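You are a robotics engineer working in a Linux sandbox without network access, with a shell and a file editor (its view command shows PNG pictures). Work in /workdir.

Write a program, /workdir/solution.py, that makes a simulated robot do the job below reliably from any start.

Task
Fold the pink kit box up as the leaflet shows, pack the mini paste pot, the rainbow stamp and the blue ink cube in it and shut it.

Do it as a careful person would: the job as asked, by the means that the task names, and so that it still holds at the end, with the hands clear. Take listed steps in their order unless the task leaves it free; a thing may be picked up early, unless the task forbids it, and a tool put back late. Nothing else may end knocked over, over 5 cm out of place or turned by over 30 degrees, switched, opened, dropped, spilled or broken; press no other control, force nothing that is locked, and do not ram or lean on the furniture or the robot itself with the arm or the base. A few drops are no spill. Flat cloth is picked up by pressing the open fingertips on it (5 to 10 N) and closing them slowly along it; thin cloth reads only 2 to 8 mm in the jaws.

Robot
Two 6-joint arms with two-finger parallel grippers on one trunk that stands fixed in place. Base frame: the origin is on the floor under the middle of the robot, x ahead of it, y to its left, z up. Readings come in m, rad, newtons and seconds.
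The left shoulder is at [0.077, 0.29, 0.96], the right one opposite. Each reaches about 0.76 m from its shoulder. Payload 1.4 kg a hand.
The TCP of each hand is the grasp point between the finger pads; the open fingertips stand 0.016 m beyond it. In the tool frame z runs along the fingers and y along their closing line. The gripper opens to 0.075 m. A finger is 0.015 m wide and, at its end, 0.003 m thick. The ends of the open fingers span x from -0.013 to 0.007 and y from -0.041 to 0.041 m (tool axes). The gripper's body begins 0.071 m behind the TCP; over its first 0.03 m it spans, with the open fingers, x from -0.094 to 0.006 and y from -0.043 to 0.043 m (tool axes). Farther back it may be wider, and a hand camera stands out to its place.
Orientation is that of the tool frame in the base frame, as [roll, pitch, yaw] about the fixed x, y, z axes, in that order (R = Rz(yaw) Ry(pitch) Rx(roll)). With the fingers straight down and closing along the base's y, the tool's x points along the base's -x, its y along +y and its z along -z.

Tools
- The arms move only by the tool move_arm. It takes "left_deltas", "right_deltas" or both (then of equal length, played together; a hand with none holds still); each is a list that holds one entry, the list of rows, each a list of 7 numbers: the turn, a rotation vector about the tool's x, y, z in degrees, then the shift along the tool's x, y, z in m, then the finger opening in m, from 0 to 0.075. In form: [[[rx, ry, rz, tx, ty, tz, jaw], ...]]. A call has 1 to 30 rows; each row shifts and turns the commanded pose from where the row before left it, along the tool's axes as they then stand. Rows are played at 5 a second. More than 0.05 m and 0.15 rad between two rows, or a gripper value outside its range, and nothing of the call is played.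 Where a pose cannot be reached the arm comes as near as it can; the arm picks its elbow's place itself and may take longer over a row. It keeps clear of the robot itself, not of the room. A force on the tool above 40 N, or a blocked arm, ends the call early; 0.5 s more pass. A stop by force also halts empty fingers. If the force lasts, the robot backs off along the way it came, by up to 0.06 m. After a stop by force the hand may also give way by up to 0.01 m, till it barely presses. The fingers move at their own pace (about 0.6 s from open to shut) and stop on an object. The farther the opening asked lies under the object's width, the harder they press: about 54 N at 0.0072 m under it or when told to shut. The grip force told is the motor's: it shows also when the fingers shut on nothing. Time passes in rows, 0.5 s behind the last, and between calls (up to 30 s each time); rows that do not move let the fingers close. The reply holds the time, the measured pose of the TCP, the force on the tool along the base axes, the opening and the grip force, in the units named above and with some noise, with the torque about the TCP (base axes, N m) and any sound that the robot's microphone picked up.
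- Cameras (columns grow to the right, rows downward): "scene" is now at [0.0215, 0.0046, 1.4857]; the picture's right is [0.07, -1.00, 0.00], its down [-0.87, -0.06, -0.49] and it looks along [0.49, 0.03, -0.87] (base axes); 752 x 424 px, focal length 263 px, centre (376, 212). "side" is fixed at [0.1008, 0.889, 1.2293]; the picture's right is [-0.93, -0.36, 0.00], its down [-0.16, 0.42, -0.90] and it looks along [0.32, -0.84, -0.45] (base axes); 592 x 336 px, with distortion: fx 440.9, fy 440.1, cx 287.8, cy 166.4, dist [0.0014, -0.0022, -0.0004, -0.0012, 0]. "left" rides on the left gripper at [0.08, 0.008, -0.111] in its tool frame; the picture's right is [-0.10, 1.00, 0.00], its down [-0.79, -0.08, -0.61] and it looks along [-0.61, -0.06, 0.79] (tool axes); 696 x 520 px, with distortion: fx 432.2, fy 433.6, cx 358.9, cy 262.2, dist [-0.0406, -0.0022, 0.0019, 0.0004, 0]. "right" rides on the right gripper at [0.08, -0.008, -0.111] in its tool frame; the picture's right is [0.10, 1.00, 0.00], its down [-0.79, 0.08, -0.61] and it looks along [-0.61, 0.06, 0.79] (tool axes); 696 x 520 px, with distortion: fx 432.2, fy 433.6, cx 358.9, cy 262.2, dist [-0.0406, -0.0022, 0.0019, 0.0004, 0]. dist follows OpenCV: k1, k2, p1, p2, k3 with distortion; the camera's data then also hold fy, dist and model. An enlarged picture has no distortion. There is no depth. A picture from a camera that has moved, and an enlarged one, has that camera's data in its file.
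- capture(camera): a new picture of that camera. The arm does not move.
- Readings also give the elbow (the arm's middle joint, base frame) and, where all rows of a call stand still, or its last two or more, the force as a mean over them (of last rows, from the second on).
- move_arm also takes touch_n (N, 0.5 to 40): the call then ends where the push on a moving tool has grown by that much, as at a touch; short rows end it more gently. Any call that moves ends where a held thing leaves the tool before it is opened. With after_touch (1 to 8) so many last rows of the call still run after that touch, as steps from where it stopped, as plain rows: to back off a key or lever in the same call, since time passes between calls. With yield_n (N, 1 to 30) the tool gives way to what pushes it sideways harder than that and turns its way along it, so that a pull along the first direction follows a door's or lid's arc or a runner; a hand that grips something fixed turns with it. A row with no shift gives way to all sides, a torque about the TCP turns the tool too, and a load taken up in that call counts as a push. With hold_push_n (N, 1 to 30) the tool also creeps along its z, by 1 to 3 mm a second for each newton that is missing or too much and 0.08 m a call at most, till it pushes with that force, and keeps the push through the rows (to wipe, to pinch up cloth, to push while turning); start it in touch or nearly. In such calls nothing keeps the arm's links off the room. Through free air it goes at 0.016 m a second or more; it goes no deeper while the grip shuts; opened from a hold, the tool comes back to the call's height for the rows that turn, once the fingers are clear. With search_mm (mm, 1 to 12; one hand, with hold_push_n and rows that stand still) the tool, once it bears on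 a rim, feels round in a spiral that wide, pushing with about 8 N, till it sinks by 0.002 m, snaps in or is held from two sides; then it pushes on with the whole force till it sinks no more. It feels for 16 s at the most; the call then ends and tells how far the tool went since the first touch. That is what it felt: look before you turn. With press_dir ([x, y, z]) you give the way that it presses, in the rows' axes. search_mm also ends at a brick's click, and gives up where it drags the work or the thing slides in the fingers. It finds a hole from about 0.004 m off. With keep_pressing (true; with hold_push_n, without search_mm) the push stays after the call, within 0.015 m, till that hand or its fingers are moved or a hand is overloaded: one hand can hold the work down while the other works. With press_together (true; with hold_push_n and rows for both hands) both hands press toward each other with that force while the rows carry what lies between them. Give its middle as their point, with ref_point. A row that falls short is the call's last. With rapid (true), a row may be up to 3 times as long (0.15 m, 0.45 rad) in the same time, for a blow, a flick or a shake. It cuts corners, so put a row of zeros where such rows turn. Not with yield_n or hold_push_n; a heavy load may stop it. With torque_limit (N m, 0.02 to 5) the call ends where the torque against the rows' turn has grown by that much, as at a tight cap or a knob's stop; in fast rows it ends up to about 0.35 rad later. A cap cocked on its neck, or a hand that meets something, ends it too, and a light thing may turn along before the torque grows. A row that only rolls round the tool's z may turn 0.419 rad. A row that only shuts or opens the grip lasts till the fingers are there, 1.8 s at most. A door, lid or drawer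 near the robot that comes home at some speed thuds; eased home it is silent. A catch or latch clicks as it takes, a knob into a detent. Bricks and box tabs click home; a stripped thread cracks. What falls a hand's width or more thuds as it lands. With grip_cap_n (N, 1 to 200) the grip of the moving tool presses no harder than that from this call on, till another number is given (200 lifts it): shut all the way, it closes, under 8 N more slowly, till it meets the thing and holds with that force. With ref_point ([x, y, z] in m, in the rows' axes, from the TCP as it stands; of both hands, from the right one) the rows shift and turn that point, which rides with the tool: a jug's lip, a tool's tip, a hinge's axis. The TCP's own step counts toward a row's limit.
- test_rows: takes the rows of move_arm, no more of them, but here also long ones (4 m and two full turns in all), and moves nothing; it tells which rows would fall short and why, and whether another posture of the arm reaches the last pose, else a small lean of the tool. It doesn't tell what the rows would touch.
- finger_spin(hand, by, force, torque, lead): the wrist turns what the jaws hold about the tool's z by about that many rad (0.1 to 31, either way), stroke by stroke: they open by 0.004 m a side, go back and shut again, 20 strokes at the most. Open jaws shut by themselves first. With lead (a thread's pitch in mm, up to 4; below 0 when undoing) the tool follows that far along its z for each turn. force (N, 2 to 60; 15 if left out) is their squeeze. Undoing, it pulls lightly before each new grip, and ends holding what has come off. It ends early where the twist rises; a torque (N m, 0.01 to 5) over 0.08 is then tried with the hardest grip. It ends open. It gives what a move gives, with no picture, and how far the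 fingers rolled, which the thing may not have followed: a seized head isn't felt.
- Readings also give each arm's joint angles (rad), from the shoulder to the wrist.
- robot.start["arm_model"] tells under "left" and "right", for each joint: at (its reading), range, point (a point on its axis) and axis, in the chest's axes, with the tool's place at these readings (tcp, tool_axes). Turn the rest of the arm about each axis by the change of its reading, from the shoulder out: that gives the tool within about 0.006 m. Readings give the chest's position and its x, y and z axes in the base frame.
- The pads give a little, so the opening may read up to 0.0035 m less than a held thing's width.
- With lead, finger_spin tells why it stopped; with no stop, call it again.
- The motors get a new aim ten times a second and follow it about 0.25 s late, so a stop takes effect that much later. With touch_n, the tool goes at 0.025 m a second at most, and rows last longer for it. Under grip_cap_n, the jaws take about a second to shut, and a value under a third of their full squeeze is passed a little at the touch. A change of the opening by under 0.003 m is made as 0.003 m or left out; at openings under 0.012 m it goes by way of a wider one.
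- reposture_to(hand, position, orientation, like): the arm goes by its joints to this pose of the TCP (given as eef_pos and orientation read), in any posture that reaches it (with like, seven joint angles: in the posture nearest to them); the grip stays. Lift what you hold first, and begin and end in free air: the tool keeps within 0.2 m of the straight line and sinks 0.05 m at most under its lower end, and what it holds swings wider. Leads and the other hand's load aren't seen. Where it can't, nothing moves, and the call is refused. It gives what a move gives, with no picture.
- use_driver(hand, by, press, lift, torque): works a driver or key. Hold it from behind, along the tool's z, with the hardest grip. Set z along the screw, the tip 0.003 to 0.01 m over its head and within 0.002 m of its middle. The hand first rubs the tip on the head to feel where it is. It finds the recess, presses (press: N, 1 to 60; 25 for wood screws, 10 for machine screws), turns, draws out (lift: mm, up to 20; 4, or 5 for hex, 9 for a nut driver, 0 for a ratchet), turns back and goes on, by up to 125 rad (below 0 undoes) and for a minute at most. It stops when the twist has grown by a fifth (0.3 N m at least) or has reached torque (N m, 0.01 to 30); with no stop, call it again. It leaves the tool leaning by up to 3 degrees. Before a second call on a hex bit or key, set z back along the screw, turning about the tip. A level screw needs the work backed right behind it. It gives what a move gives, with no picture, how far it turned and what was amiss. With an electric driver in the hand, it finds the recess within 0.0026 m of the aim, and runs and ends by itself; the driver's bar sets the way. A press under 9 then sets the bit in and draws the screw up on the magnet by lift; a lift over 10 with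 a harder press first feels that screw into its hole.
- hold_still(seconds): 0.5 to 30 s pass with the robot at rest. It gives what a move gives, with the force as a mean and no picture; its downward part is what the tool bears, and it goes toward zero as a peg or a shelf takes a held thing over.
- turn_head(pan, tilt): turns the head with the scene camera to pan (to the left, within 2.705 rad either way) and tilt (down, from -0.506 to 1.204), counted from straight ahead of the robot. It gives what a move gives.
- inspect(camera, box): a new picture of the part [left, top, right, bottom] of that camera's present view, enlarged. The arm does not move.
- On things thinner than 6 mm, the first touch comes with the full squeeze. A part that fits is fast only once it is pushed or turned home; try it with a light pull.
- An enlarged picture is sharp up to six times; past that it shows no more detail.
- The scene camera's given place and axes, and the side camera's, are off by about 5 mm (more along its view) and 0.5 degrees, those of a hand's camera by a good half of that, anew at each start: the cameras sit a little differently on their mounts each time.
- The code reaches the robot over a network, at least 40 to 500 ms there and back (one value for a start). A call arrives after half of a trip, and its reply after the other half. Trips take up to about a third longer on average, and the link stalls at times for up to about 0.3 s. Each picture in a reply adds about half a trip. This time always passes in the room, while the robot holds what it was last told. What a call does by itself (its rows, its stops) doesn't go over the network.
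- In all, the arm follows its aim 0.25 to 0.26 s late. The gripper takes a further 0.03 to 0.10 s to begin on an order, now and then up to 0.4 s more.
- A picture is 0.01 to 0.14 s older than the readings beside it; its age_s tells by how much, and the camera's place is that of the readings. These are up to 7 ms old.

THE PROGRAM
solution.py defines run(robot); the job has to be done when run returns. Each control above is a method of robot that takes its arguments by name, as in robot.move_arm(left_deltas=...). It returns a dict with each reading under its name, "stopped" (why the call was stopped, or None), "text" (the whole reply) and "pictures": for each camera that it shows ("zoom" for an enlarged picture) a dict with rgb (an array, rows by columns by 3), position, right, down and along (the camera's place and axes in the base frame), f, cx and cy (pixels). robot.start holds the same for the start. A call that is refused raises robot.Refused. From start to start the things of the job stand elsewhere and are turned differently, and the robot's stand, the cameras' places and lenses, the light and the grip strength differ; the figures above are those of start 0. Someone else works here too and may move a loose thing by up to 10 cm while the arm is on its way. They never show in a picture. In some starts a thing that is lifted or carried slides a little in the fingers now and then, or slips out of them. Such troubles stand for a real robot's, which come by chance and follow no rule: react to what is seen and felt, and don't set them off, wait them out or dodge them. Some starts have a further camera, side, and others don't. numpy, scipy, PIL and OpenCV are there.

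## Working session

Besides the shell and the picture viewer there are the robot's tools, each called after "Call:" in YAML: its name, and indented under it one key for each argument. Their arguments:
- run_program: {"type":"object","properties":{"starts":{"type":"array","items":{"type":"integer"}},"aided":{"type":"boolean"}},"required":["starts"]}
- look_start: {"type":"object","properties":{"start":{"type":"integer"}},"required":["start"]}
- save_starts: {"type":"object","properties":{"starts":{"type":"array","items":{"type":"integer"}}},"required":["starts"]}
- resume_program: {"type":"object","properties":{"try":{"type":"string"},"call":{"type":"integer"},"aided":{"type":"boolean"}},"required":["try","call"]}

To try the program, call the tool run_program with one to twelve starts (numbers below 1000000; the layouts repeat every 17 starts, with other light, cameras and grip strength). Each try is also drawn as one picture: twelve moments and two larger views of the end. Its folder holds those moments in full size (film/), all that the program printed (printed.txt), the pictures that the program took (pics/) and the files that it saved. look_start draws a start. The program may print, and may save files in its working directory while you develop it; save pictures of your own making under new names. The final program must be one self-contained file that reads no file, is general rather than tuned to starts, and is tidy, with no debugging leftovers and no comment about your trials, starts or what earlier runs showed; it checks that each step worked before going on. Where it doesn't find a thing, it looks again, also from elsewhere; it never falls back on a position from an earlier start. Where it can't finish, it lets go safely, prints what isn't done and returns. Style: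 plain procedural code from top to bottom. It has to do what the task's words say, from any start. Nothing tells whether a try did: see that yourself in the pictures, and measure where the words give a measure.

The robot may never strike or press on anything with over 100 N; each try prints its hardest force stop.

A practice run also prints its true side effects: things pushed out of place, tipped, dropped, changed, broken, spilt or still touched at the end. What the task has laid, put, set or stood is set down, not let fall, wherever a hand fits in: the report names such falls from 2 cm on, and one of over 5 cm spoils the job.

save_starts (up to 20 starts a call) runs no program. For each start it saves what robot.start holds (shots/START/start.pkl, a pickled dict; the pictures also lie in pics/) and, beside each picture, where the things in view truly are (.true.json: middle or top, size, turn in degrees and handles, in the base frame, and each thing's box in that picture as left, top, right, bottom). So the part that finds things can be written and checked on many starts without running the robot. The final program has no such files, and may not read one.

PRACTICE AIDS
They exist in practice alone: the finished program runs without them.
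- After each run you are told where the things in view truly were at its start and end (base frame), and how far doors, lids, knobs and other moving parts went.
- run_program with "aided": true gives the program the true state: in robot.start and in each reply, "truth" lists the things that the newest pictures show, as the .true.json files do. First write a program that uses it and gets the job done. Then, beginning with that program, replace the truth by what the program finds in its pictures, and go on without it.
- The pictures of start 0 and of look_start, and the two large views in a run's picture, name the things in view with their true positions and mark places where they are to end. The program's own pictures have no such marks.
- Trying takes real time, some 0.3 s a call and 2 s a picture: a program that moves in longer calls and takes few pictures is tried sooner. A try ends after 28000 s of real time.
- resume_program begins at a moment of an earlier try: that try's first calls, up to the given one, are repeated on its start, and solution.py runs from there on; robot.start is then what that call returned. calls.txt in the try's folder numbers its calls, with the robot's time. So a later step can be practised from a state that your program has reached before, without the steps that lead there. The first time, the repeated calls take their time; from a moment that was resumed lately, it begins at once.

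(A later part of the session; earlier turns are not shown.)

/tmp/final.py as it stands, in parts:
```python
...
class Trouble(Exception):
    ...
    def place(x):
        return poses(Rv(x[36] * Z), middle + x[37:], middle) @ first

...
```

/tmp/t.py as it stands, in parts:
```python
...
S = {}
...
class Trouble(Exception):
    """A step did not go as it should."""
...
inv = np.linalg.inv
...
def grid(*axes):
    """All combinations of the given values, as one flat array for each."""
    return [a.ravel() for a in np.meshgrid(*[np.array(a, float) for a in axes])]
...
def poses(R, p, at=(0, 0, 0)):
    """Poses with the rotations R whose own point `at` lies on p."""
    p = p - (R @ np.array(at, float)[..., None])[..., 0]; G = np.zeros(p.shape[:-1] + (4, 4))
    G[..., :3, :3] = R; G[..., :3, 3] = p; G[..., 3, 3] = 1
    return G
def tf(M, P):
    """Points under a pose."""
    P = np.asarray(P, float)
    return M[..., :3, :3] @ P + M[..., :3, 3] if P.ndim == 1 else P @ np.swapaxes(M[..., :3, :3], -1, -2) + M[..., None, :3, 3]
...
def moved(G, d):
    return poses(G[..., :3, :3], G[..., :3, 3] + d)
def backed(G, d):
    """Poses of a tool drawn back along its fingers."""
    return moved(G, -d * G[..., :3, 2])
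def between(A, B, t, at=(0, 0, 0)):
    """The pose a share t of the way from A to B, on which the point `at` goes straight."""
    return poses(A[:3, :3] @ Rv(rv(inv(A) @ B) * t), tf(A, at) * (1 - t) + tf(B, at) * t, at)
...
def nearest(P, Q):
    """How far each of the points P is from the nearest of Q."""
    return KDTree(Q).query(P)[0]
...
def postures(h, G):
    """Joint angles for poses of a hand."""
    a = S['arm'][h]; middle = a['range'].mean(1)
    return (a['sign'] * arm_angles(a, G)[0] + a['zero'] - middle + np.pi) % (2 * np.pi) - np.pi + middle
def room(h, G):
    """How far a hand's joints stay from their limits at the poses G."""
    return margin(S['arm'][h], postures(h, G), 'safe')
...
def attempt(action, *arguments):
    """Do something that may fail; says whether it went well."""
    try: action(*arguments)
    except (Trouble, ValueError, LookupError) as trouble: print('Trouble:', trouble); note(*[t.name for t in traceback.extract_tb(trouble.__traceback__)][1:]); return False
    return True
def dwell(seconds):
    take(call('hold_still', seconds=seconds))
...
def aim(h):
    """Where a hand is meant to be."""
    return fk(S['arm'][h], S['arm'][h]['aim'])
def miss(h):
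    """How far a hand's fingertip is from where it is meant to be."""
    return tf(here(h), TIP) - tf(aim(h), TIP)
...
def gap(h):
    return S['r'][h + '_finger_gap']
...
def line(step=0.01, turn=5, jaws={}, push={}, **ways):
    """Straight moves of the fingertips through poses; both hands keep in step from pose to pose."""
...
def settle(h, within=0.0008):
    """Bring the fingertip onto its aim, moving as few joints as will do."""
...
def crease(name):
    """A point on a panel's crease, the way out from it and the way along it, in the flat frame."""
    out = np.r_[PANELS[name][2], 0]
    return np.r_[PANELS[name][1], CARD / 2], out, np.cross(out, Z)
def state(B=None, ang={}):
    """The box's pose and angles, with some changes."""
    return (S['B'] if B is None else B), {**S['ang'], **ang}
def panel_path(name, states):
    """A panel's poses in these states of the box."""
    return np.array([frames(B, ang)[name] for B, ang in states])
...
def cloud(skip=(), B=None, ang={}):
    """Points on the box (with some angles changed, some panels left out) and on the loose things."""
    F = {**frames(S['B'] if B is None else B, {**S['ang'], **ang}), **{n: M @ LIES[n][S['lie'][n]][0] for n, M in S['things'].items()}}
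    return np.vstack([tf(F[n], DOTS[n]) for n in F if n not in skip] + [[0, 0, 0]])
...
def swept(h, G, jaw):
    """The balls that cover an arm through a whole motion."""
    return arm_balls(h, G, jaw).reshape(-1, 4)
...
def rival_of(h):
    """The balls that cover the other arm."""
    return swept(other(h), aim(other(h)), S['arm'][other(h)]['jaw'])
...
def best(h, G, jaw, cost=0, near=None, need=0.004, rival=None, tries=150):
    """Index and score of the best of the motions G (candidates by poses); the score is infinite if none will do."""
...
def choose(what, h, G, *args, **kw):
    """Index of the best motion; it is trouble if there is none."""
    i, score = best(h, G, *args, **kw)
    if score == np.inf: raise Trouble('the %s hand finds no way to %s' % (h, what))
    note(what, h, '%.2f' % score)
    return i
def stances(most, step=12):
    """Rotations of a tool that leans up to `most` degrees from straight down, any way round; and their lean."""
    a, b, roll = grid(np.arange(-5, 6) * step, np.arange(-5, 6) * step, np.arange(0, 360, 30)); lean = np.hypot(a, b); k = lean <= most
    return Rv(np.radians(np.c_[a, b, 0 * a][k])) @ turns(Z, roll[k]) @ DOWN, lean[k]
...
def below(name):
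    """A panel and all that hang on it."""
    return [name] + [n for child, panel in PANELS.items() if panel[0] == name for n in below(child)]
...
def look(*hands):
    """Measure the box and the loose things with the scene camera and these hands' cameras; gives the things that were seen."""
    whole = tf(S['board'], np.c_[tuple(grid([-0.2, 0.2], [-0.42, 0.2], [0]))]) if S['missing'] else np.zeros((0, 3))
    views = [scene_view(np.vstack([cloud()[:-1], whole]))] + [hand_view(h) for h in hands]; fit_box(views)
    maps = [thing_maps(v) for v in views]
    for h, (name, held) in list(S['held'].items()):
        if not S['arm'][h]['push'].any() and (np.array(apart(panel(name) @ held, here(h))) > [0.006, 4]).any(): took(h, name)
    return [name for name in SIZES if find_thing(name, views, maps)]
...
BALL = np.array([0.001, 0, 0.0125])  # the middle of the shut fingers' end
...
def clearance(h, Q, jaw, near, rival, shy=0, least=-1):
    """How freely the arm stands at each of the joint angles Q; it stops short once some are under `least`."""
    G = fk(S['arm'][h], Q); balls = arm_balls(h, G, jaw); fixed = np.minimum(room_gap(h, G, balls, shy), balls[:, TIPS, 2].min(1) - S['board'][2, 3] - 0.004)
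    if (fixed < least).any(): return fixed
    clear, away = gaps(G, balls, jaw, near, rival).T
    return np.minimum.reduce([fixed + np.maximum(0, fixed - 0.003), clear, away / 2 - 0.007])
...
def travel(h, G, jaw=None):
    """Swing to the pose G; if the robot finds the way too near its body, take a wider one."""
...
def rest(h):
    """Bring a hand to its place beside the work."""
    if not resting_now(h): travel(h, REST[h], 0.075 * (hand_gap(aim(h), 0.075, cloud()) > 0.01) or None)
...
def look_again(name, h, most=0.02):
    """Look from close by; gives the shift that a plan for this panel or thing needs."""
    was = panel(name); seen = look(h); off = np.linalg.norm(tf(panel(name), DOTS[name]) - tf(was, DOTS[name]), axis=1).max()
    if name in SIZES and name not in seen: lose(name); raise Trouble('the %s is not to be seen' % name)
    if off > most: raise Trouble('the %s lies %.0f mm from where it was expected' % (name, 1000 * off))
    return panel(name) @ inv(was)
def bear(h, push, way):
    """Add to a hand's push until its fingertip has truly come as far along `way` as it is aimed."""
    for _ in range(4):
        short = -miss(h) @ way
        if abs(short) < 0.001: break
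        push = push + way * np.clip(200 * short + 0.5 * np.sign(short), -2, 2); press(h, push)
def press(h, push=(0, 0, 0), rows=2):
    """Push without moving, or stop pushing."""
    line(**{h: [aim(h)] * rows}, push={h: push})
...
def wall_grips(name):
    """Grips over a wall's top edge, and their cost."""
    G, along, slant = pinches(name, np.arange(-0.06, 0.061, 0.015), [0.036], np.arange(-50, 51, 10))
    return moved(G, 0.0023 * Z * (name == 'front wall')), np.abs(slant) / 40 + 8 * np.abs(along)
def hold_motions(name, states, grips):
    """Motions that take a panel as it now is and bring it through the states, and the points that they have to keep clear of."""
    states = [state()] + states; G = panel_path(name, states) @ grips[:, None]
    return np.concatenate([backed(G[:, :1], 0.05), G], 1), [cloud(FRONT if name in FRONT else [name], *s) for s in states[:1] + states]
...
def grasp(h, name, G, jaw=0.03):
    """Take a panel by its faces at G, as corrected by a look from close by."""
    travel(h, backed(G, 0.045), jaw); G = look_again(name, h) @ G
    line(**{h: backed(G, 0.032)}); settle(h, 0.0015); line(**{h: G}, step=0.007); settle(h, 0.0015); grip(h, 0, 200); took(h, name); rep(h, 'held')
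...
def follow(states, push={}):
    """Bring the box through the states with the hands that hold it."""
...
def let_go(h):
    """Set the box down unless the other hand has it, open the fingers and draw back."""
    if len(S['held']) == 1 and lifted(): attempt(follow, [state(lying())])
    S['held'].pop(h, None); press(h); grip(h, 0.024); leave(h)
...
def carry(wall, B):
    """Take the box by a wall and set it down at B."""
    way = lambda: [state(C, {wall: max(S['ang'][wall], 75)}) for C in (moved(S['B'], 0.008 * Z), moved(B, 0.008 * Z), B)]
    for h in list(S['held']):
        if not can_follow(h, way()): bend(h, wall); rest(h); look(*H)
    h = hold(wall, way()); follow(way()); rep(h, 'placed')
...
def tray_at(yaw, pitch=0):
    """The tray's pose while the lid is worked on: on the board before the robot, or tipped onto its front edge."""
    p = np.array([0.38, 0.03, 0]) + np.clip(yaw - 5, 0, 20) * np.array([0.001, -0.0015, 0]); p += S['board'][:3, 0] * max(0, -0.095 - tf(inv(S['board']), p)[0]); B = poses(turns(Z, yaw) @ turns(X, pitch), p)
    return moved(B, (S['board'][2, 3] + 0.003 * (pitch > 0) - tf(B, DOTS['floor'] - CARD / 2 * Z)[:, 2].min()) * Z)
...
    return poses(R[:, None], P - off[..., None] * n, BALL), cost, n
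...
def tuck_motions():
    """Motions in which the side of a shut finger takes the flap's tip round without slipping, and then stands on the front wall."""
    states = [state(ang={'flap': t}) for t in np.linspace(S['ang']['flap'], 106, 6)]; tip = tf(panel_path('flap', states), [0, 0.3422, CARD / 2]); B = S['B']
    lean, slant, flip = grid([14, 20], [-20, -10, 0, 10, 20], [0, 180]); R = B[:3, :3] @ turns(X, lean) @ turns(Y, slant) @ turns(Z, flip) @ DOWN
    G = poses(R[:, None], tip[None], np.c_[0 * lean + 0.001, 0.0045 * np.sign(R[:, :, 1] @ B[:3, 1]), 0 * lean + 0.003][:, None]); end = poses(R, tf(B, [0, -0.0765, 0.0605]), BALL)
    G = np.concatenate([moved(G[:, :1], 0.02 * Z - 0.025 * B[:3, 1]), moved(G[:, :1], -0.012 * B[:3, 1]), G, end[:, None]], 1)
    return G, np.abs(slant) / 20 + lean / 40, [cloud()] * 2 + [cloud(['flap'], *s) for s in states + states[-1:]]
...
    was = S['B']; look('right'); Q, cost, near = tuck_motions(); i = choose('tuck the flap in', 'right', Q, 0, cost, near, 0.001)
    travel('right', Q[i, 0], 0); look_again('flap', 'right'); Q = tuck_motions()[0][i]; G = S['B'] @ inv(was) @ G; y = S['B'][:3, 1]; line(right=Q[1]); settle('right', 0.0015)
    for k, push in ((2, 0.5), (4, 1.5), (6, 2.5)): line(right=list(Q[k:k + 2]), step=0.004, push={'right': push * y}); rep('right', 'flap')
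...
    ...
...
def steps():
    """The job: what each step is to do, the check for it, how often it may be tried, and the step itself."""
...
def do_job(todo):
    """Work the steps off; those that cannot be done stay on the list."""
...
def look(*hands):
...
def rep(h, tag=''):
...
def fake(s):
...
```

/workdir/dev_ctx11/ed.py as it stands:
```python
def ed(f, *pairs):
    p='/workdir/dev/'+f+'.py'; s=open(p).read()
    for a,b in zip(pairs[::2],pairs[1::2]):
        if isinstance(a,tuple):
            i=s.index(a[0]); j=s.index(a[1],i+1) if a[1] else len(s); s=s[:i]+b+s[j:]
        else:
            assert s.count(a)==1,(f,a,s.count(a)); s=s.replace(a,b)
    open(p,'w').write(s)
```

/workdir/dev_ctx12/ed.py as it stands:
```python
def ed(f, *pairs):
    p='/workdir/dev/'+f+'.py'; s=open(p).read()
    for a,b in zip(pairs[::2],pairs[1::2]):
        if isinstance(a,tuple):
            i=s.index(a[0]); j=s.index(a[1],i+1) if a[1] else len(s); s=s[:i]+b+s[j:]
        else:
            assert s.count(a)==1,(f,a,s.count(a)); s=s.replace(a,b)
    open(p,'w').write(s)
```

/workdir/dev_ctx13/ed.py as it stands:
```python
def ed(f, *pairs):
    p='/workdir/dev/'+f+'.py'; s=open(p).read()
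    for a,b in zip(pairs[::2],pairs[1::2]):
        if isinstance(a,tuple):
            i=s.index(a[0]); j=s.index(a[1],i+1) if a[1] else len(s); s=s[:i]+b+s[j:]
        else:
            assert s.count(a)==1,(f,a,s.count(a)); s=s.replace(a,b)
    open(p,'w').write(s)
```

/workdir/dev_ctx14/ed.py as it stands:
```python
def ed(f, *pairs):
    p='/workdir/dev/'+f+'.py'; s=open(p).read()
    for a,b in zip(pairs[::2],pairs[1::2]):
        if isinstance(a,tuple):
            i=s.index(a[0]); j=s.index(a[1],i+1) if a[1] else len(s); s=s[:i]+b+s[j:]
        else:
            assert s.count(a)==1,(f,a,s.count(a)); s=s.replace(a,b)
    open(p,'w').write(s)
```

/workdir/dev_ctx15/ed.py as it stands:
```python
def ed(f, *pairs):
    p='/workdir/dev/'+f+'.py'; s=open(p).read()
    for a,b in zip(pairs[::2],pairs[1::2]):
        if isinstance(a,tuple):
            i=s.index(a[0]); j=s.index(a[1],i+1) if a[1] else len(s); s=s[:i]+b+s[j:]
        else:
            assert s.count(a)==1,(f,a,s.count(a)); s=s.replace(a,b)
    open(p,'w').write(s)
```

```bash
cd /workdir/dev; python3 - <<'E'
from ed import ed
ed('job4', ('def poke_motions', 'def tuck_motions'), '''def poke_motions(states):
    """Motions in which shut fingers, at a steady lean, stay against the lid's outer face through the states; their cost, and the way they push."""
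    at, out, axis = crease('lid'); F = panel_path('lid', states); n = F[:, :3, 2]; R, lean = map(np.concatenate, zip(stances(61), stances(76, 15)))
    s, far, k = grid([-0.02, 0, 0.02], [0.142, 0.153], range(len(R))); k = k.astype(int); R, lean = R[k], lean[k]; depth = 0.115 + np.outer(far - 0.115, np.interp(range(len(F)), [6, 12], [1, 0]))
    P = tf(F, (at + depth[..., None] * out + s[:, None, None] * axis)[:, :, None])[:, :, 0]; facing = R[:, :, 2] @ n.T; off = 0.0043 + 0.03 * np.maximum(0, 0.3 - facing)
    cost = lean / 60 + 8 * np.abs(s) + 60 * (far - 0.142) + 3 * np.maximum(0, 0.7 - facing[:, -1]) + 6 * np.maximum(0, -0.1 - facing[:, 0]) + 2 * np.abs(R[:, :, 0] @ states[0][0][:3, 1])
    return poses(R[:, None], P - off[..., None] * n, BALL), cost, n
def lid_plan(B):
    """How the left fingertip best shuts the lid of a tray at B: score, first pose, poses along the way, and the way that they push."""
    b, l = S['ang']['back wall'], S['ang']['lid']; some = [0, 3, 6, 10, 12, 18]
    way = [(b + (90 - b) * t, l + (24 - l) * t) for t in np.linspace(0, 1, 7)] + [(90, t) for t in (30, 36, 42, 48, 55, 62, 67, 72, 76, 80, 85, 90)]
    states = [state(B, {'back wall': back, 'lid': max(l, lid)}) for back, lid in way]; G, cost, n = poke_motions(states); start = backed(moved(G[:, :1], -0.012 * n[0]), 0.05)
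    i, score = best('left', np.concatenate([start, G[:, some]], 1), 0, cost, [cloud((), B)] + [cloud(['lid'], *states[j]) for j in some], 0.001, []); note('lid', score)
    return score, start[i, 0], G[i], n
''', ('def shut_lid', None), '''def tuck_flap(G):
    """The right finger guides the flap past the front wall while the left one goes on through its poses G; gives those that remain."""
    was = S['B']; look('right'); Q, cost, near = tuck_motions(); i = choose('tuck the flap in', 'right', Q, 0, cost, near, 0.001)
    travel('right', Q[i, 0], 0); look_again('flap', 'right'); Q = tuck_motions()[0][i]; G = S['B'] @ inv(was) @ G; y = S['B'][:3, 1]; line(right=Q[1]); settle('right', 0.0015)
    for k, push in ((2, 0.5), (4, 1.5), (6, 2.5)): line(right=list(Q[k:k + 2]), step=0.004, push={'right': push * y}); rep('right', 'flap')
    line(left=list(G[:2]), right=[between(Q[7], Q[8], 0.5), Q[8]], step=0.004, push={'right': 2.5 * y, 'left': -2 * Z}); rep('right', 'end'); bear('right', 2.5 * y, y)
    line(left=list(G[2:4]), step=0.003, push={'left': -4 * Z}); rep('left', 'in'); line(right=moved(aim('right'), 0.01 * Z - 0.03 * y), step=0.005)
    return G[4:]
def lid_turn():
    """How far the lid has turned from lying flat."""
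    return S['ang']['back wall'] + S['ang']['lid']
def shut_lid():
    """The left fingertip brings the lid up and over as the right hand holds the tray, and presses it home once the flap is in.
    Where that is cramped, the tray is only turned to a better place."""
    score, start, G, n = lid_plan(S['B']); was = S['B']; lid = S['ang']['lid']; tucked = lid_turn() > 164 and S['ang']['flap'] > 60
    if score > 4 and lid_turn() < 120:
        places = [tray_at(yaw) for yaw in (13, 22)]; scores = [lid_plan(B)[0] for B in places]
        if min(scores) < score - 1: return carry('front wall', places[np.argmin(scores)])
    if score == np.inf: raise Trouble('the left hand finds no way to shut the lid')
    if lid_turn() < 120:
        grips, cost = wall_grips('front wall'); P, near = hold_motions('front wall', [state(ang={'back wall': 90, 'lid': max(24, lid)})], grips)
        grasp('right', 'front wall', P[choose('hold the tray', 'right', P, 0.012, cost, near, 0.002, swept('left', G[:7:3], 0)), 1]); follow([state()], {'right': -10 * Z})
    travel('left', start, 0); look_again('lid', 'left'); D = S['B'] @ inv(was); G = D @ G; line(left=backed(D @ start, -0.05))
    for a, b in ((0, 4), (4, 7)): line(left=list(G[a:b]), step=0.012, push={'left': n[b - 1]})
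    S['ang'].update({'back wall': 90, 'lid': max(24, lid)}); rep('left', 'rise')
    if S['held']: let_go('right'); rest('right')
    for a, b, push in ((7, 9, 1.5), (9, 11, 1.5), (11, 13, 0.8)):
        line(left=list(G[a:b]), step=0.008, push={'left': push * n[b]}); rep('left', 'fall')
        if np.linalg.norm(miss('left')) > 0.012: raise Trouble('the lid jams')
    S['ang']['lid'] = max(62, lid); G = G[13:] if tucked else tuck_flap(G[13:])
    line(left=list(G), step=0.003, push={'left': -5 * Z}); press('left', -12 * Z, 3); rep('left', 'pressed'); dwell(3)
    press('left'); line(left=moved(G[-1], 0.05 * Z), step=0.005); S['ang'].update({'lid': 92, 'flap': 88})
''')
ed('job5', "    return all(S['ang'][name] > deg for name, deg in (('back wall', 82), ('lid', 86), ('flap', 45), ('left lid wing', 45), ('right lid wing', 45)))",
 "    return lid_turn() > 174 and all(S['ang'][name] > 45 for name in below('back wall'))", "is_shut, 4, shut_lid", "is_shut, 6, shut_lid")
ed('job2', ('def bring', 'def shift_thing'), '''def low_way(h, name, start, G, high):
    """The poses on which a hand takes a thing toward G close over the board, for as long as that way is free; then the pose, so `high`, from which it goes on."""
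    A = aim(h); centre = tf(inv(A), S['things'][name][:3, 3]); up = 0.012 + max(0, (S['board'] - S['things'][name])[2, 3]); near = cloud([name]); around = gap(h), near, rival_of(h)
    way = np.array([between(moved(A, up * Z), moved(G, 0.012 * Z), t) for t in np.linspace(0, 1, 16)]); tops = moved(way, (high - 0.012) * Z); Q = postures(h, way)
    free = (room(h, way) > 0.07) & (np.abs(np.diff(Q, axis=0, prepend=Q[:1])).max(1) < 0.5) & (clearance(h, Q, *around) > 0.004)
    free &= nearest(tf(way, centre)[:, :2], near[near[:, 2] > S['board'][2, 3] + 0.004, :2]) > 0.045
    ends = np.flatnonzero(np.cumprod(free) & (room(h, tops) > 0.07) & (clearance(h, postures(h, tops), *around) > 0.004)); note('low', ends[-1:])
    return [*way[:ends[-1] + 1], tops[ends[-1]]] if len(ends) else [start]
def bring(h, way, above, G):
    """Carry what a hand holds along a way and through `above`, and lower it to G."""
    line(**{h: way}, step=0.015); travel(h, above); line(**{h: moved(G, 0.008 * Z)}, step=0.015); settle(h, 0.002); line(**{h: moved(G, -0.002 * Z)}, step=0.004); rep(h, 'put')
''', "    was = S['things'].pop(name); S['aloft']", "    way = low_way(h, name, G[0], P[1], high); was = S['things'].pop(name); S['aloft']",
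 "attempt(bring, h, G[0], *P)", "attempt(bring, h, way, *P)", "attempt(bring, h, moved(aim(h), 0.01 * Z), *P)", "attempt(bring, h, [moved(aim(h), 0.01 * Z)], *P)")
E
cd ..; cat > /tmp/b.txt <<'E'
def mark(w): print('+',end='')
real_note = note
def note(*a):
    if a[0] in ('lid', 'low', 'tuck the flap in'): print(a[0][:3], *[np.round(x, 1) if not isinstance(x, str) else x for x in a[1:]], end=' ')
for s in eval(sys.argv[1]):
    fake(s); S['verbose']=0; t=time.time(); print('--',s,end=' '); todo = steps(); last = todo.pop()
    rest('left'); rest('right'); do_job(todo); S['ang'].update({'back wall': 19, 'lid': -3}); todo.append(last); do_job(todo)
    print('%.0fs'%(time.time()-t), S['rows'], len(todo), flush=True)
E
./mk.sh /tmp/t.py < /tmp/b.txt; export OMP_NUM_THREADS=1; (timeout 560 python3 /tmp/t.py '[0,2,3,4,1]' > /tmp/o1 2>&1 & timeout 560 python3 /tmp/t.py '[16,14,15,7,12]' > /tmp/o2 2>&1; wait); cat /tmp/o1 /tmp/o2
```

```text
-- 0 low [4] ++++++++++++++low [3] low [8] low [0] +lid 6.5 lid 4.8 lid 4.6 lid 4.7 lid 5.0 lid 4.7 tuc right 1.79 +16s 3076 0
-- 2 low [15] ++++++++++++++low [7] low [8] low [7] +lid inf lid 5.5 lid 4.6 lid 4.7 lid 5.6 lid 4.7 tuc right 1.79 +16s 3113 0
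-- 3 low [5] ++++++++++++++low [7] low [6] low [4] +lid inf lid 5.5 lid 4.7 lid 4.8 lid 5.6 lid 4.8 tuc right 1.79 +16s 3150 0
-- 4 low [4] ++++++++++++++low [7] low [7] low [6] +lid 5.2 lid 4.8 lid 4.4 tuc right 1.14 +15s 3111 0
-- 1 ++++++++++++++low [0] low [5] low [5] +lid 3.2 tuc right 1.11 +12s 2736 0
-- 16 low [15] ++++++++++++++low [6] Trouble: the rainbow stamp is not well in the grip
Trouble: the rainbow stamp is nowhere to be seen
Trouble: the rainbow stamp is nowhere to be seen
Trouble: the rainbow stamp is nowhere to be seen
Trouble: the rainbow stamp is nowhere to be seen
Trouble: the rainbow stamp is nowhere to be seen
Trouble: the rainbow stamp is nowhere to be seen
Trouble: the rainbow stamp is nowhere to be seen
Trouble: the rainbow stamp is nowhere to be seen
Trouble: the rainbow stamp is nowhere to be seen
Trouble: the rainbow stamp is nowhere to be seen
Trouble: the rainbow stamp is nowhere to be seen
Trouble: the rainbow stamp is nowhere to be seen
Trouble: the rainbow stamp is nowhere to be seen
Trouble: the rainbow stamp is nowhere to be seen
Trouble: could not pack the pot, the stamp and the cube
Trouble: the rainbow stamp is nowhere to be seen
Trouble: the rainbow stamp is nowhere to be seen
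Trouble: the rainbow stamp is nowhere to be seen
Trouble: the rainbow stamp is nowhere to be seen
Trouble: the rainbow stamp is nowhere to be seen
Trouble: the rainbow stamp is nowhere to be seen
Trouble: the rainbow stamp is nowhere to be seen
Trouble: the rainbow stamp is nowhere to be seen
Trouble: the rainbow stamp is nowhere to be seen
Trouble: the rainbow stamp is nowhere to be seen
Trouble: the rainbow stamp is nowhere to be seen
Trouble: the rainbow stamp is nowhere to be seen
Trouble: the rainbow stamp is nowhere to be seen
Trouble: the rainbow stamp is nowhere to be seen
Trouble: the rainbow stamp is nowhere to be seen
Trouble: the rainbow stamp is nowhere to be seen
Trouble: could not pack the pot, the stamp and the cube
18s 6993 2
-- 14 low [15] ++++++++++++++low [5] low [5] low [6] +lid 7.0 lid 5.2 lid 4.6 lid 4.7 lid 5.4 lid 4.7 tuc right 1.79 +16s 3117 0
-- 15 ++++++++++++++low [7] low [6] low [5] +lid 3.2 tuc right 1.11 +15s 2799 0
-- 7 ++++++++++++++low [1] low [7] low [5] +lid 3.2 tuc right 1.11 +13s 2808 0
-- 12 ++++++++++++++low [0] low [5] low [5] +lid 3.2 tuc right 1.11 +12s 2784 0
```

```bash
cd /workdir; ls; wc -l dev/*.py; cat mk.sh; cat dev/plain.txt; cat dev/fresh.txt
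```

```text
__pycache__
alltruth.py
data
dev
dev_ctx11
dev_ctx12
dev_ctx13
dev_ctx14
dev_ctx15
dev_ctx3
dev_ctx6
dev_ctx7
geo.py
keep
lg.sh
mk.sh
off.sh
pics
rp.sh
runs
shots
solution.py
start0
state
v.sh
   170 dev/act.py
    39 dev/base0.py
    27 dev/cal.py
    60 dev/cal0.py
    22 dev/cam.py
   125 dev/core.py
   144 dev/ctl.py
   109 dev/dbg.py
     5 dev/dumps.py
     8 dev/ed.py
    17 dev/expo.py
    41 dev/fitcol.py
   173 dev/geo.py
    27 dev/head.py
   184 dev/job1.py
    77 dev/job2.py
    90 dev/job3.py
    80 dev/job4.py
    93 dev/job5.py
    28 dev/kin.py
    13 dev/lint.py
     5 dev/main.py
    15 dev/plot.py
   165 dev/see.py
     8 dev/shots.py
     8 dev/show.py
   117 dev/things.py
   122 dev/tidy.py
    58 dev/vis0.py
    28 dev/vt.py
  2058 total
#!/bin/bash
# usage: mk.sh [outfile] < body
o=${1:-solution.py}
(cd dev; cat core.py ctl.py geo.py see.py cal.py things.py act.py job?.py dbg.py; cat) > $o; python3 -m py_compile $o
def run(robot):
    guard(lambda: (begin(robot, 'm', reps=[]), do_job(steps())))
def run(robot):
    guard(lambda: (begin(robot, 'l', reps=['shut', 'open', 'pressed', 'shown', 'turned', 'borne', 'off']), do_job(steps())))
```

```bash
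cd /workdir; cat dev/job4.py dev/job5.py dev/main.py
```

```text
# ---- the lid ---------------------------------------------------------------------------------
def tray_at(yaw, pitch=0):
    """The tray's pose while the lid is worked on: on the board before the robot, or tipped onto its front edge."""
    p = np.array([0.38, 0.03, 0]) + np.clip(yaw - 5, 0, 20) * np.array([0.001, -0.0015, 0]); p += S['board'][:3, 0] * max(0, -0.095 - tf(inv(S['board']), p)[0]); B = poses(turns(Z, yaw) @ turns(X, pitch), p)
    return moved(B, (S['board'][2, 3] + 0.003 * (pitch > 0) - tf(B, DOTS['floor'] - CARD / 2 * Z)[:, 2].min()) * Z)
# the pinch (along the crease, from it, slant, which way round); the way and the end (tray's yaw, back wall, lid, the panel itself); seconds to wait
TWISTS = {'right lid wing': ((-0.062, 0.038, 90, 1), [(28, 87, 0, 20), (28, 65, 15, 90), (31, 47, 28, 166)], (22, 30, 12, 93), 8),
          'left lid wing': ((0.059, 0.039, -78, 0), [(25, 48, 14, 75), (25, 53, 14, 166)], (18, 32, 8, 93), 8),
          'flap': ((0.007, 0.029, 30, 1), [(15, 30, 8, 70), (5, 25, 8, 115)], (5, 22, 8, 60), 2)}
def roomiest(name, pinch, states, cost, back=0):
    """The state of the box in which the left hand best pinches a panel, and can be drawn `back` from it; its wrist keeps away from the arm's foot."""
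    G = panel_path(name, states) @ pinch; G = np.stack([G, backed(G, back)], 1); away = np.linalg.norm((tf(G, WRIST) - S['arm']['left']['point'][0])[..., :2], axis=-1).min(1)
    return states[choose('turn the ' + name, 'left', G, 0.02, cost + 20 * np.maximum(0, 0.16 - away), np.zeros((1, 3)), rival=[])]
def twist(name):
    """The right hand tips the tray so that the left one can pinch a wing or the flap, and turn it well past its place."""
    (along, depth, slant, flip), way, kept, seconds = TWISTS[name]; now = dict(S['ang']); pinch = pinches(name, [along], [depth], [slant])[0][flip]
    more, higher = grid([0, -4, 4], [0, -4, 4, -8, -14]); pitches = np.arange(4, 58, 3)
    tipped = lambda: roomiest(name, pinch, [state(tray_at(25, p)) for p in pitches], np.abs(pitches - 30) / 100, 0.045)
    def at(yaw, back, lid, deg, drawn=0):
        states = [state(tray_at(yaw + a), {'back wall': back + b, 'lid': lid, name: deg}) for a, b in zip(more, higher)]
        return roomiest(name, pinch, states, np.hypot(more, higher) / 10, drawn)
    lift = lambda: [state(moved(S['B'], 0.004 * Z)), state(moved(tray_at(25), 0.004 * Z)), tipped()]
    hold('front wall', lift() + [state(tray_at(25, 50)), at(*way[-1])], ['right']); rest('left'); follow(lift())
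    unsure('back wall', 'lid'); view('left', tf(panel('lid'), [0, 0.24, 0])); rep('right', 'shown'); follow([tipped()])
    grasp('left', name, panel(name) @ pinch, 0.04); unsure('flap'); pinch = S['held']['left'][1]
    follow([at(*w) for w in way if w[3] > now[name] + 10 or now['back wall'] < 10]); rep('left', 'turned'); dwell(seconds); follow([at(*kept, 0.045)])
    del S['held']['left']; grip('left', 0.02); line(left=backed(aim('left'), 0.045)); S['ang'].update({'back wall': 22, 'lid': 7})
def poke_motions(states):
    """Motions in which shut fingers, at a steady lean, stay against the lid's outer face through the states; their cost, and the way they push."""
    at, out, axis = crease('lid'); F = panel_path('lid', states); n = F[:, :3, 2]; R, lean = map(np.concatenate, zip(stances(61), stances(76, 15)))
    s, far, k = grid([-0.02, 0, 0.02], [0.142, 0.153], range(len(R))); k = k.astype(int); R, lean = R[k], lean[k]; depth = 0.115 + np.outer(far - 0.115, np.interp(range(len(F)), [6, 12], [1, 0]))
    P = tf(F, (at + depth[..., None] * out + s[:, None, None] * axis)[:, :, None])[:, :, 0]; facing = R[:, :, 2] @ n.T; off = 0.0043 + 0.03 * np.maximum(0, 0.3 - facing)
    cost = lean / 60 + 8 * np.abs(s) + 60 * (far - 0.142) + 3 * np.maximum(0, 0.7 - facing[:, -1]) + 6 * np.maximum(0, -0.1 - facing[:, 0]) + 2 * np.abs(R[:, :, 0] @ states[0][0][:3, 1])
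    return poses(R[:, None], P - off[..., None] * n, BALL), cost, n
def lid_plan(B):
    """How the left fingertip best shuts the lid of a tray at B: score, first pose, poses along the way, and the way that they push."""
    b, l = S['ang']['back wall'], S['ang']['lid']; some = [0, 3, 6, 10, 12, 18]
    way = [(b + (90 - b) * t, l + (24 - l) * t) for t in np.linspace(0, 1, 7)] + [(90, t) for t in (30, 36, 42, 48, 55, 62, 67, 72, 76, 80, 85, 90)]
    states = [state(B, {'back wall': back, 'lid': max(l, lid)}) for back, lid in way]; G, cost, n = poke_motions(states); start = backed(moved(G[:, :1], -0.012 * n[0]), 0.05)
    i, score = best('left', np.concatenate([start, G[:, some]], 1), 0, cost, [cloud((), B)] + [cloud(['lid'], *states[j]) for j in some], 0.001, []); note('lid', score)
    return score, start[i, 0], G[i], n
def tuck_motions():
    """Motions in which the side of a shut finger takes the flap's tip round without slipping, and then stands on the front wall."""
    states = [state(ang={'flap': t}) for t in np.linspace(S['ang']['flap'], 106, 6)]; tip = tf(panel_path('flap', states), [0, 0.3422, CARD / 2]); B = S['B']
    lean, slant, flip = grid([14, 20], [-20, -10, 0, 10, 20], [0, 180]); R = B[:3, :3] @ turns(X, lean) @ turns(Y, slant) @ turns(Z, flip) @ DOWN
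    G = poses(R[:, None], tip[None], np.c_[0 * lean + 0.001, 0.0045 * np.sign(R[:, :, 1] @ B[:3, 1]), 0 * lean + 0.003][:, None]); end = poses(R, tf(B, [0, -0.0765, 0.0605]), BALL)
    G = np.concatenate([moved(G[:, :1], 0.02 * Z - 0.025 * B[:3, 1]), moved(G[:, :1], -0.012 * B[:3, 1]), G, end[:, None]], 1)
    return G, np.abs(slant) / 20 + lean / 40, [cloud()] * 2 + [cloud(['flap'], *s) for s in states + states[-1:]]
def tuck_flap(G):
    """The right finger guides the flap past the front wall while the left one goes on through its poses G; gives those that remain."""
    was = S['B']; look('right'); Q, cost, near = tuck_motions(); i = choose('tuck the flap in', 'right', Q, 0, cost, near, 0.001)
    travel('right', Q[i, 0], 0); look_again('flap', 'right'); Q = tuck_motions()[0][i]; G = S['B'] @ inv(was) @ G; y = S['B'][:3, 1]; line(right=Q[1]); settle('right', 0.0015)
    for k, push in ((2, 0.5), (4, 1.5), (6, 2.5)): line(right=list(Q[k:k + 2]), step=0.004, push={'right': push * y}); rep('right', 'flap')
    line(left=list(G[:2]), right=[between(Q[7], Q[8], 0.5), Q[8]], step=0.004, push={'right': 2.5 * y, 'left': -2 * Z}); rep('right', 'end'); bear('right', 2.5 * y, y)
    line(left=list(G[2:4]), step=0.003, push={'left': -4 * Z}); rep('left', 'in'); line(right=moved(aim('right'), 0.01 * Z - 0.03 * y), step=0.005)
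    return G[4:]
def lid_turn():
    """How far the lid has turned from lying flat."""
    return S['ang']['back wall'] + S['ang']['lid']
def shut_lid():
    """The left fingertip brings the lid up and over as the right hand holds the tray, and presses it home once the flap is in.
    Where that is cramped, the tray is only turned to a better place."""
    score, start, G, n = lid_plan(S['B']); was = S['B']; lid = S['ang']['lid']; tucked = lid_turn() > 164 and S['ang']['flap'] > 60
    if score > 4 and lid_turn() < 120:
        places = [tray_at(yaw) for yaw in (13, 22)]; scores = [lid_plan(B)[0] for B in places]
        if min(scores) < score - 1: return carry('front wall', places[np.argmin(scores)])
    if score == np.inf: raise Trouble('the left hand finds no way to shut the lid')
    if lid_turn() < 120:
        grips, cost = wall_grips('front wall'); P, near = hold_motions('front wall', [state(ang={'back wall': 90, 'lid': max(24, lid)})], grips)
        grasp('right', 'front wall', P[choose('hold the tray', 'right', P, 0.012, cost, near, 0.002, swept('left', G[:7:3], 0)), 1]); follow([state()], {'right': -10 * Z})
    travel('left', start, 0); look_again('lid', 'left'); D = S['B'] @ inv(was); G = D @ G; line(left=backed(D @ start, -0.05))
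    for a, b in ((0, 4), (4, 7)): line(left=list(G[a:b]), step=0.012, push={'left': n[b - 1]})
    S['ang'].update({'back wall': 90, 'lid': max(24, lid)}); rep('left', 'rise')
    if S['held']: let_go('right'); rest('right')
    for a, b, push in ((7, 9, 1.5), (9, 11, 1.5), (11, 13, 0.8)):
        line(left=list(G[a:b]), step=0.008, push={'left': push * n[b]}); rep('left', 'fall')
        if np.linalg.norm(miss('left')) > 0.012: raise Trouble('the lid jams')
    S['ang']['lid'] = max(62, lid); G = G[13:] if tucked else tuck_flap(G[13:])
    line(left=list(G), step=0.003, push={'left': -5 * Z}); press('left', -12 * Z, 3); rep('left', 'pressed'); dwell(3)
    press('left'); line(left=moved(G[-1], 0.05 * Z), step=0.005); S['ang'].update({'lid': 92, 'flap': 88})
# ---- the job ---------------------------------------------------------------------------------
def find_blank():
    """Bring the hands out of the way, and find the flat blank and the board; if the scene camera alone does not show where, the hands' cameras help."""
    ahead = poses(np.eye(3), np.array([0.4, 0.1, 0.74])); S['ang'] = dict(FLAT); S['scene fix'] = np.eye(4)
    for h in H: swing(h, [posture(h, REST[h])], 0.075)
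    for hands, about in (((), False), ((), True), (H, False), (H, True)):
        if not about: S['B'], S['board'] = ahead, moved(ahead, 0.2 * X)
        S['scene'] = call('capture', camera='scene')['pictures']['scene']; views = [prepare('scene', S['scene'], camera_pose(S['scene']))] + [hand_view(h) for h in hands]
        S['board'] = S['B'] = search_box(views, S['B'] @ poses(turns(Z, 180), 0.15 * Y), 0.3, 40) if about else search_box(views, S['B'], 0.3, 180)
        v = scene_view(tf(S['B'], np.c_[tuple(grid([-0.2, 0.2], [-0.4, 0.42], [0]))])); given = v['M']; S['B'] = slide_to_fit([v], S['B'], FLAT, 0.008)
        if fit_camera(v, 0.02, 0.03, (8, 4, 2, 2)) is not None: break
    else: raise Trouble('the flat blank is not to be seen')
    lift = given[:3, 3] - v['M'][:3, 3]; v['M'] = moved(v['M'], lift); S['board'] = S['B'] = moved(S['B'], lift); S['scene fix'] = v['M'] @ inv(given)
    find_board([slim(v)])
def lookouts(h, n):
    """Widely different postures, well above the board, from which a hand's camera sees the blank."""
    rng = np.random.default_rng(0); G, way = view_poses(h, S['B'][:3, 3], rng.uniform(0.23, 0.32, (len(stances(49)[0]), 1)))
    G = moved(G, rng.uniform(-1, 1, (len(G), 3)) * [0.04, 0.07, 0]); Q = postures(h, G); Q = Q[(way[:, 2] < -0.72) & (room(h, G) > 0.1) & (G[:, 2, 3] > S['B'][2, 3] + 0.09)]
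    Q = Q[clearance(h, Q, 0.075, cloud(), rival_of(h)) > 0.04]; weight = [2, 2, 2, 1.5, 1.5, 1]; picked = [cdist(Q * weight, [Q.mean(0) * weight]).argmin()]
    while len(picked) < n: picked.append(cdist(Q * weight, Q[picked] * weight).min(1).argmax())
    return fk(S['arm'][h], Q[picked[:1] + sorted(picked[1:], key=lambda i: Q[i, 5])])
def calibrate():
    """Learn how the arms truly stand, by looking at the blank with each hand's camera; a hand starts anew if the blank was moved meanwhile."""
    seen = {h: [] for h in H}; first = S['scene fix']; views = []
    for h in H:
        for _ in range(3):
            seen[h], own, a = [], [], S['arm'][h]
            for G in [REST[h], *lookouts(h, 10)]:
                try: travel(h, G, 0.075)
                except Trouble: continue
                v = hand_view(h); v['M'] = S['B'] @ inv(slide_to_fit([v], S['B'], FLAT, 0.032)) @ v['M']; weights = fit_camera(v, 0.07, 0.03, (24, 16, 8, 4, 2, 2))
                if weights is None: note('no fit'); continue
                v['M'] = inv(S['scene fix']) @ v['M']; seen[h].append((a['read'], a['give'], v['M'], weights)); own.append(slim(v)); fit_arms(seen, first)
            hands_off(); was = S['B']; fit_box([scene_view(cloud()[:-1])])
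            if len(own) > 5 and apart(was, S['B'])[0] < 0.003: break
            a['error'] = np.zeros(18); take(S['r']); a['aim'] = a['q']
        else: raise Trouble('the %s camera does not see the blank' % h)
        views += own
    share = find_board([{**v, 'M': S['scene fix'] @ v['M']} for v in views]); note('board', share)
    if share < 0.3: raise Trouble('the board is not to be seen')
    look(*H)
def get_ready():
    """Find the work and calibrate the arms on it."""
    find_blank(); calibrate()
def release(h):
    """Take a hand off whatever it holds or presses on."""
    a = S['arm'][h]
    if h in S['held']: return let_go(h)
    if a['push'].any(): press(h)
    if hand_gap(aim(h), a['jaw'], cloud()) < 0.012: grip(h, min(0.075, gap(h) + 0.02 * (gap(h) > 0.0005)), 200); leave(h)
def hands_off():
    """Ease off, set the box down, let go and bring both hands to rest."""
    for h in sorted(H, key=lambda h: h in S['held']): attempt(release, h)
    for h in sorted(H, key=lambda h: -aim(h)[2, 3]):
        if not attempt(rest, h): attempt(leave, h); attempt(rest, h)
def astray():
    """Whether the box has got far from where it is worked on; if so, it is brought back."""
    place, wall = (tray_at(np.clip(np.degrees(rv(S['B'])[2]), 5, 25)), 'front wall') if S['locked'] else (S['place'], max(SIDES, key=S['ang'].get))
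    if S['held'] or S['ang']['back wall'] > 80 or (np.array(apart(S['B'], place)) < [0.04 + 0.04 * S['locked'], 12]).all(): return False
    if cleared([S['B'], place]): carry(wall, place)
    return True
def ensure(what, done, tries, step, *arguments):
    """Do a step, take the hands away and look, until it is seen to be done; each new try goes a somewhat different way."""
    def go():
        if S['missing']: find_missing()
        elif step is start_sides or not astray(): step(*arguments)
    S['again'] = 0
    for _ in range(tries):
        if done(): break
        note('==', what); went_well = attempt(go); S['again'] += not went_well or step not in (start_sides, pack)
        if not went_well: unsure(*HINGES)
        hands_off(); attempt(look, *H)
    if not done(): raise Trouble('could not ' + what)
    mark(what)
def past(name, deg, slack=0):
    """A check that a panel stands at more than an angle; it asks for less after each try."""
    return lambda: S['ang'][name] > deg - slack * S['again']
def is_shut():
    """Whether the lid is down with its wings and flap turned in."""
    return lid_turn() > 174 and all(S['ang'][name] > 45 for name in below('back wall'))
def steps():
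    """The job: what each step is to do, the check for it, how often it may be tried, and the step itself."""
    return [('give both sides their first bend', lambda: min(S['ang'][n] for n in SIDES) > 20, 14, start_sides),
            *[('fold the ' + n, past(n, 76, 1), 4, fold_side, n) for n in SIDES],
            *[('fold the ' + n, past(n, 72, 2), 4, fold_ear, n, 145) for n in ('right front ear', 'right back ear', 'left front ear', 'left back ear')],
            ('roll and lock the front wall', is_locked, 5, raise_front),
            *[('set the %s square' % n, past(n, 86, 2), 4, refold, n) for n in ('right back ear', 'left back ear')],
            *[('fold the ' + n, past(n, deg, 2), 4, twist, n) for n, deg in (('right lid wing', 90), ('left lid wing', 90), ('flap', 54))],
            ('pack the pot, the stamp and the cube', lambda: all(map(packed, SIZES)), 16, pack),
            ('shut the lid', is_shut, 6, shut_lid)]
def do_job(todo):
    """Work the steps off; those that cannot be done stay on the list."""
    while todo and attempt(ensure, *todo[0]): todo.pop(0)
def run(robot):
    """Do the job, or take the hands away and say what is left."""
    setup(robot); todo = steps()
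    if attempt(get_ready) or attempt(get_ready): do_job(todo)
    if todo: hands_off(); print('Not done:', '; '.join(step[0] for step in todo))
```

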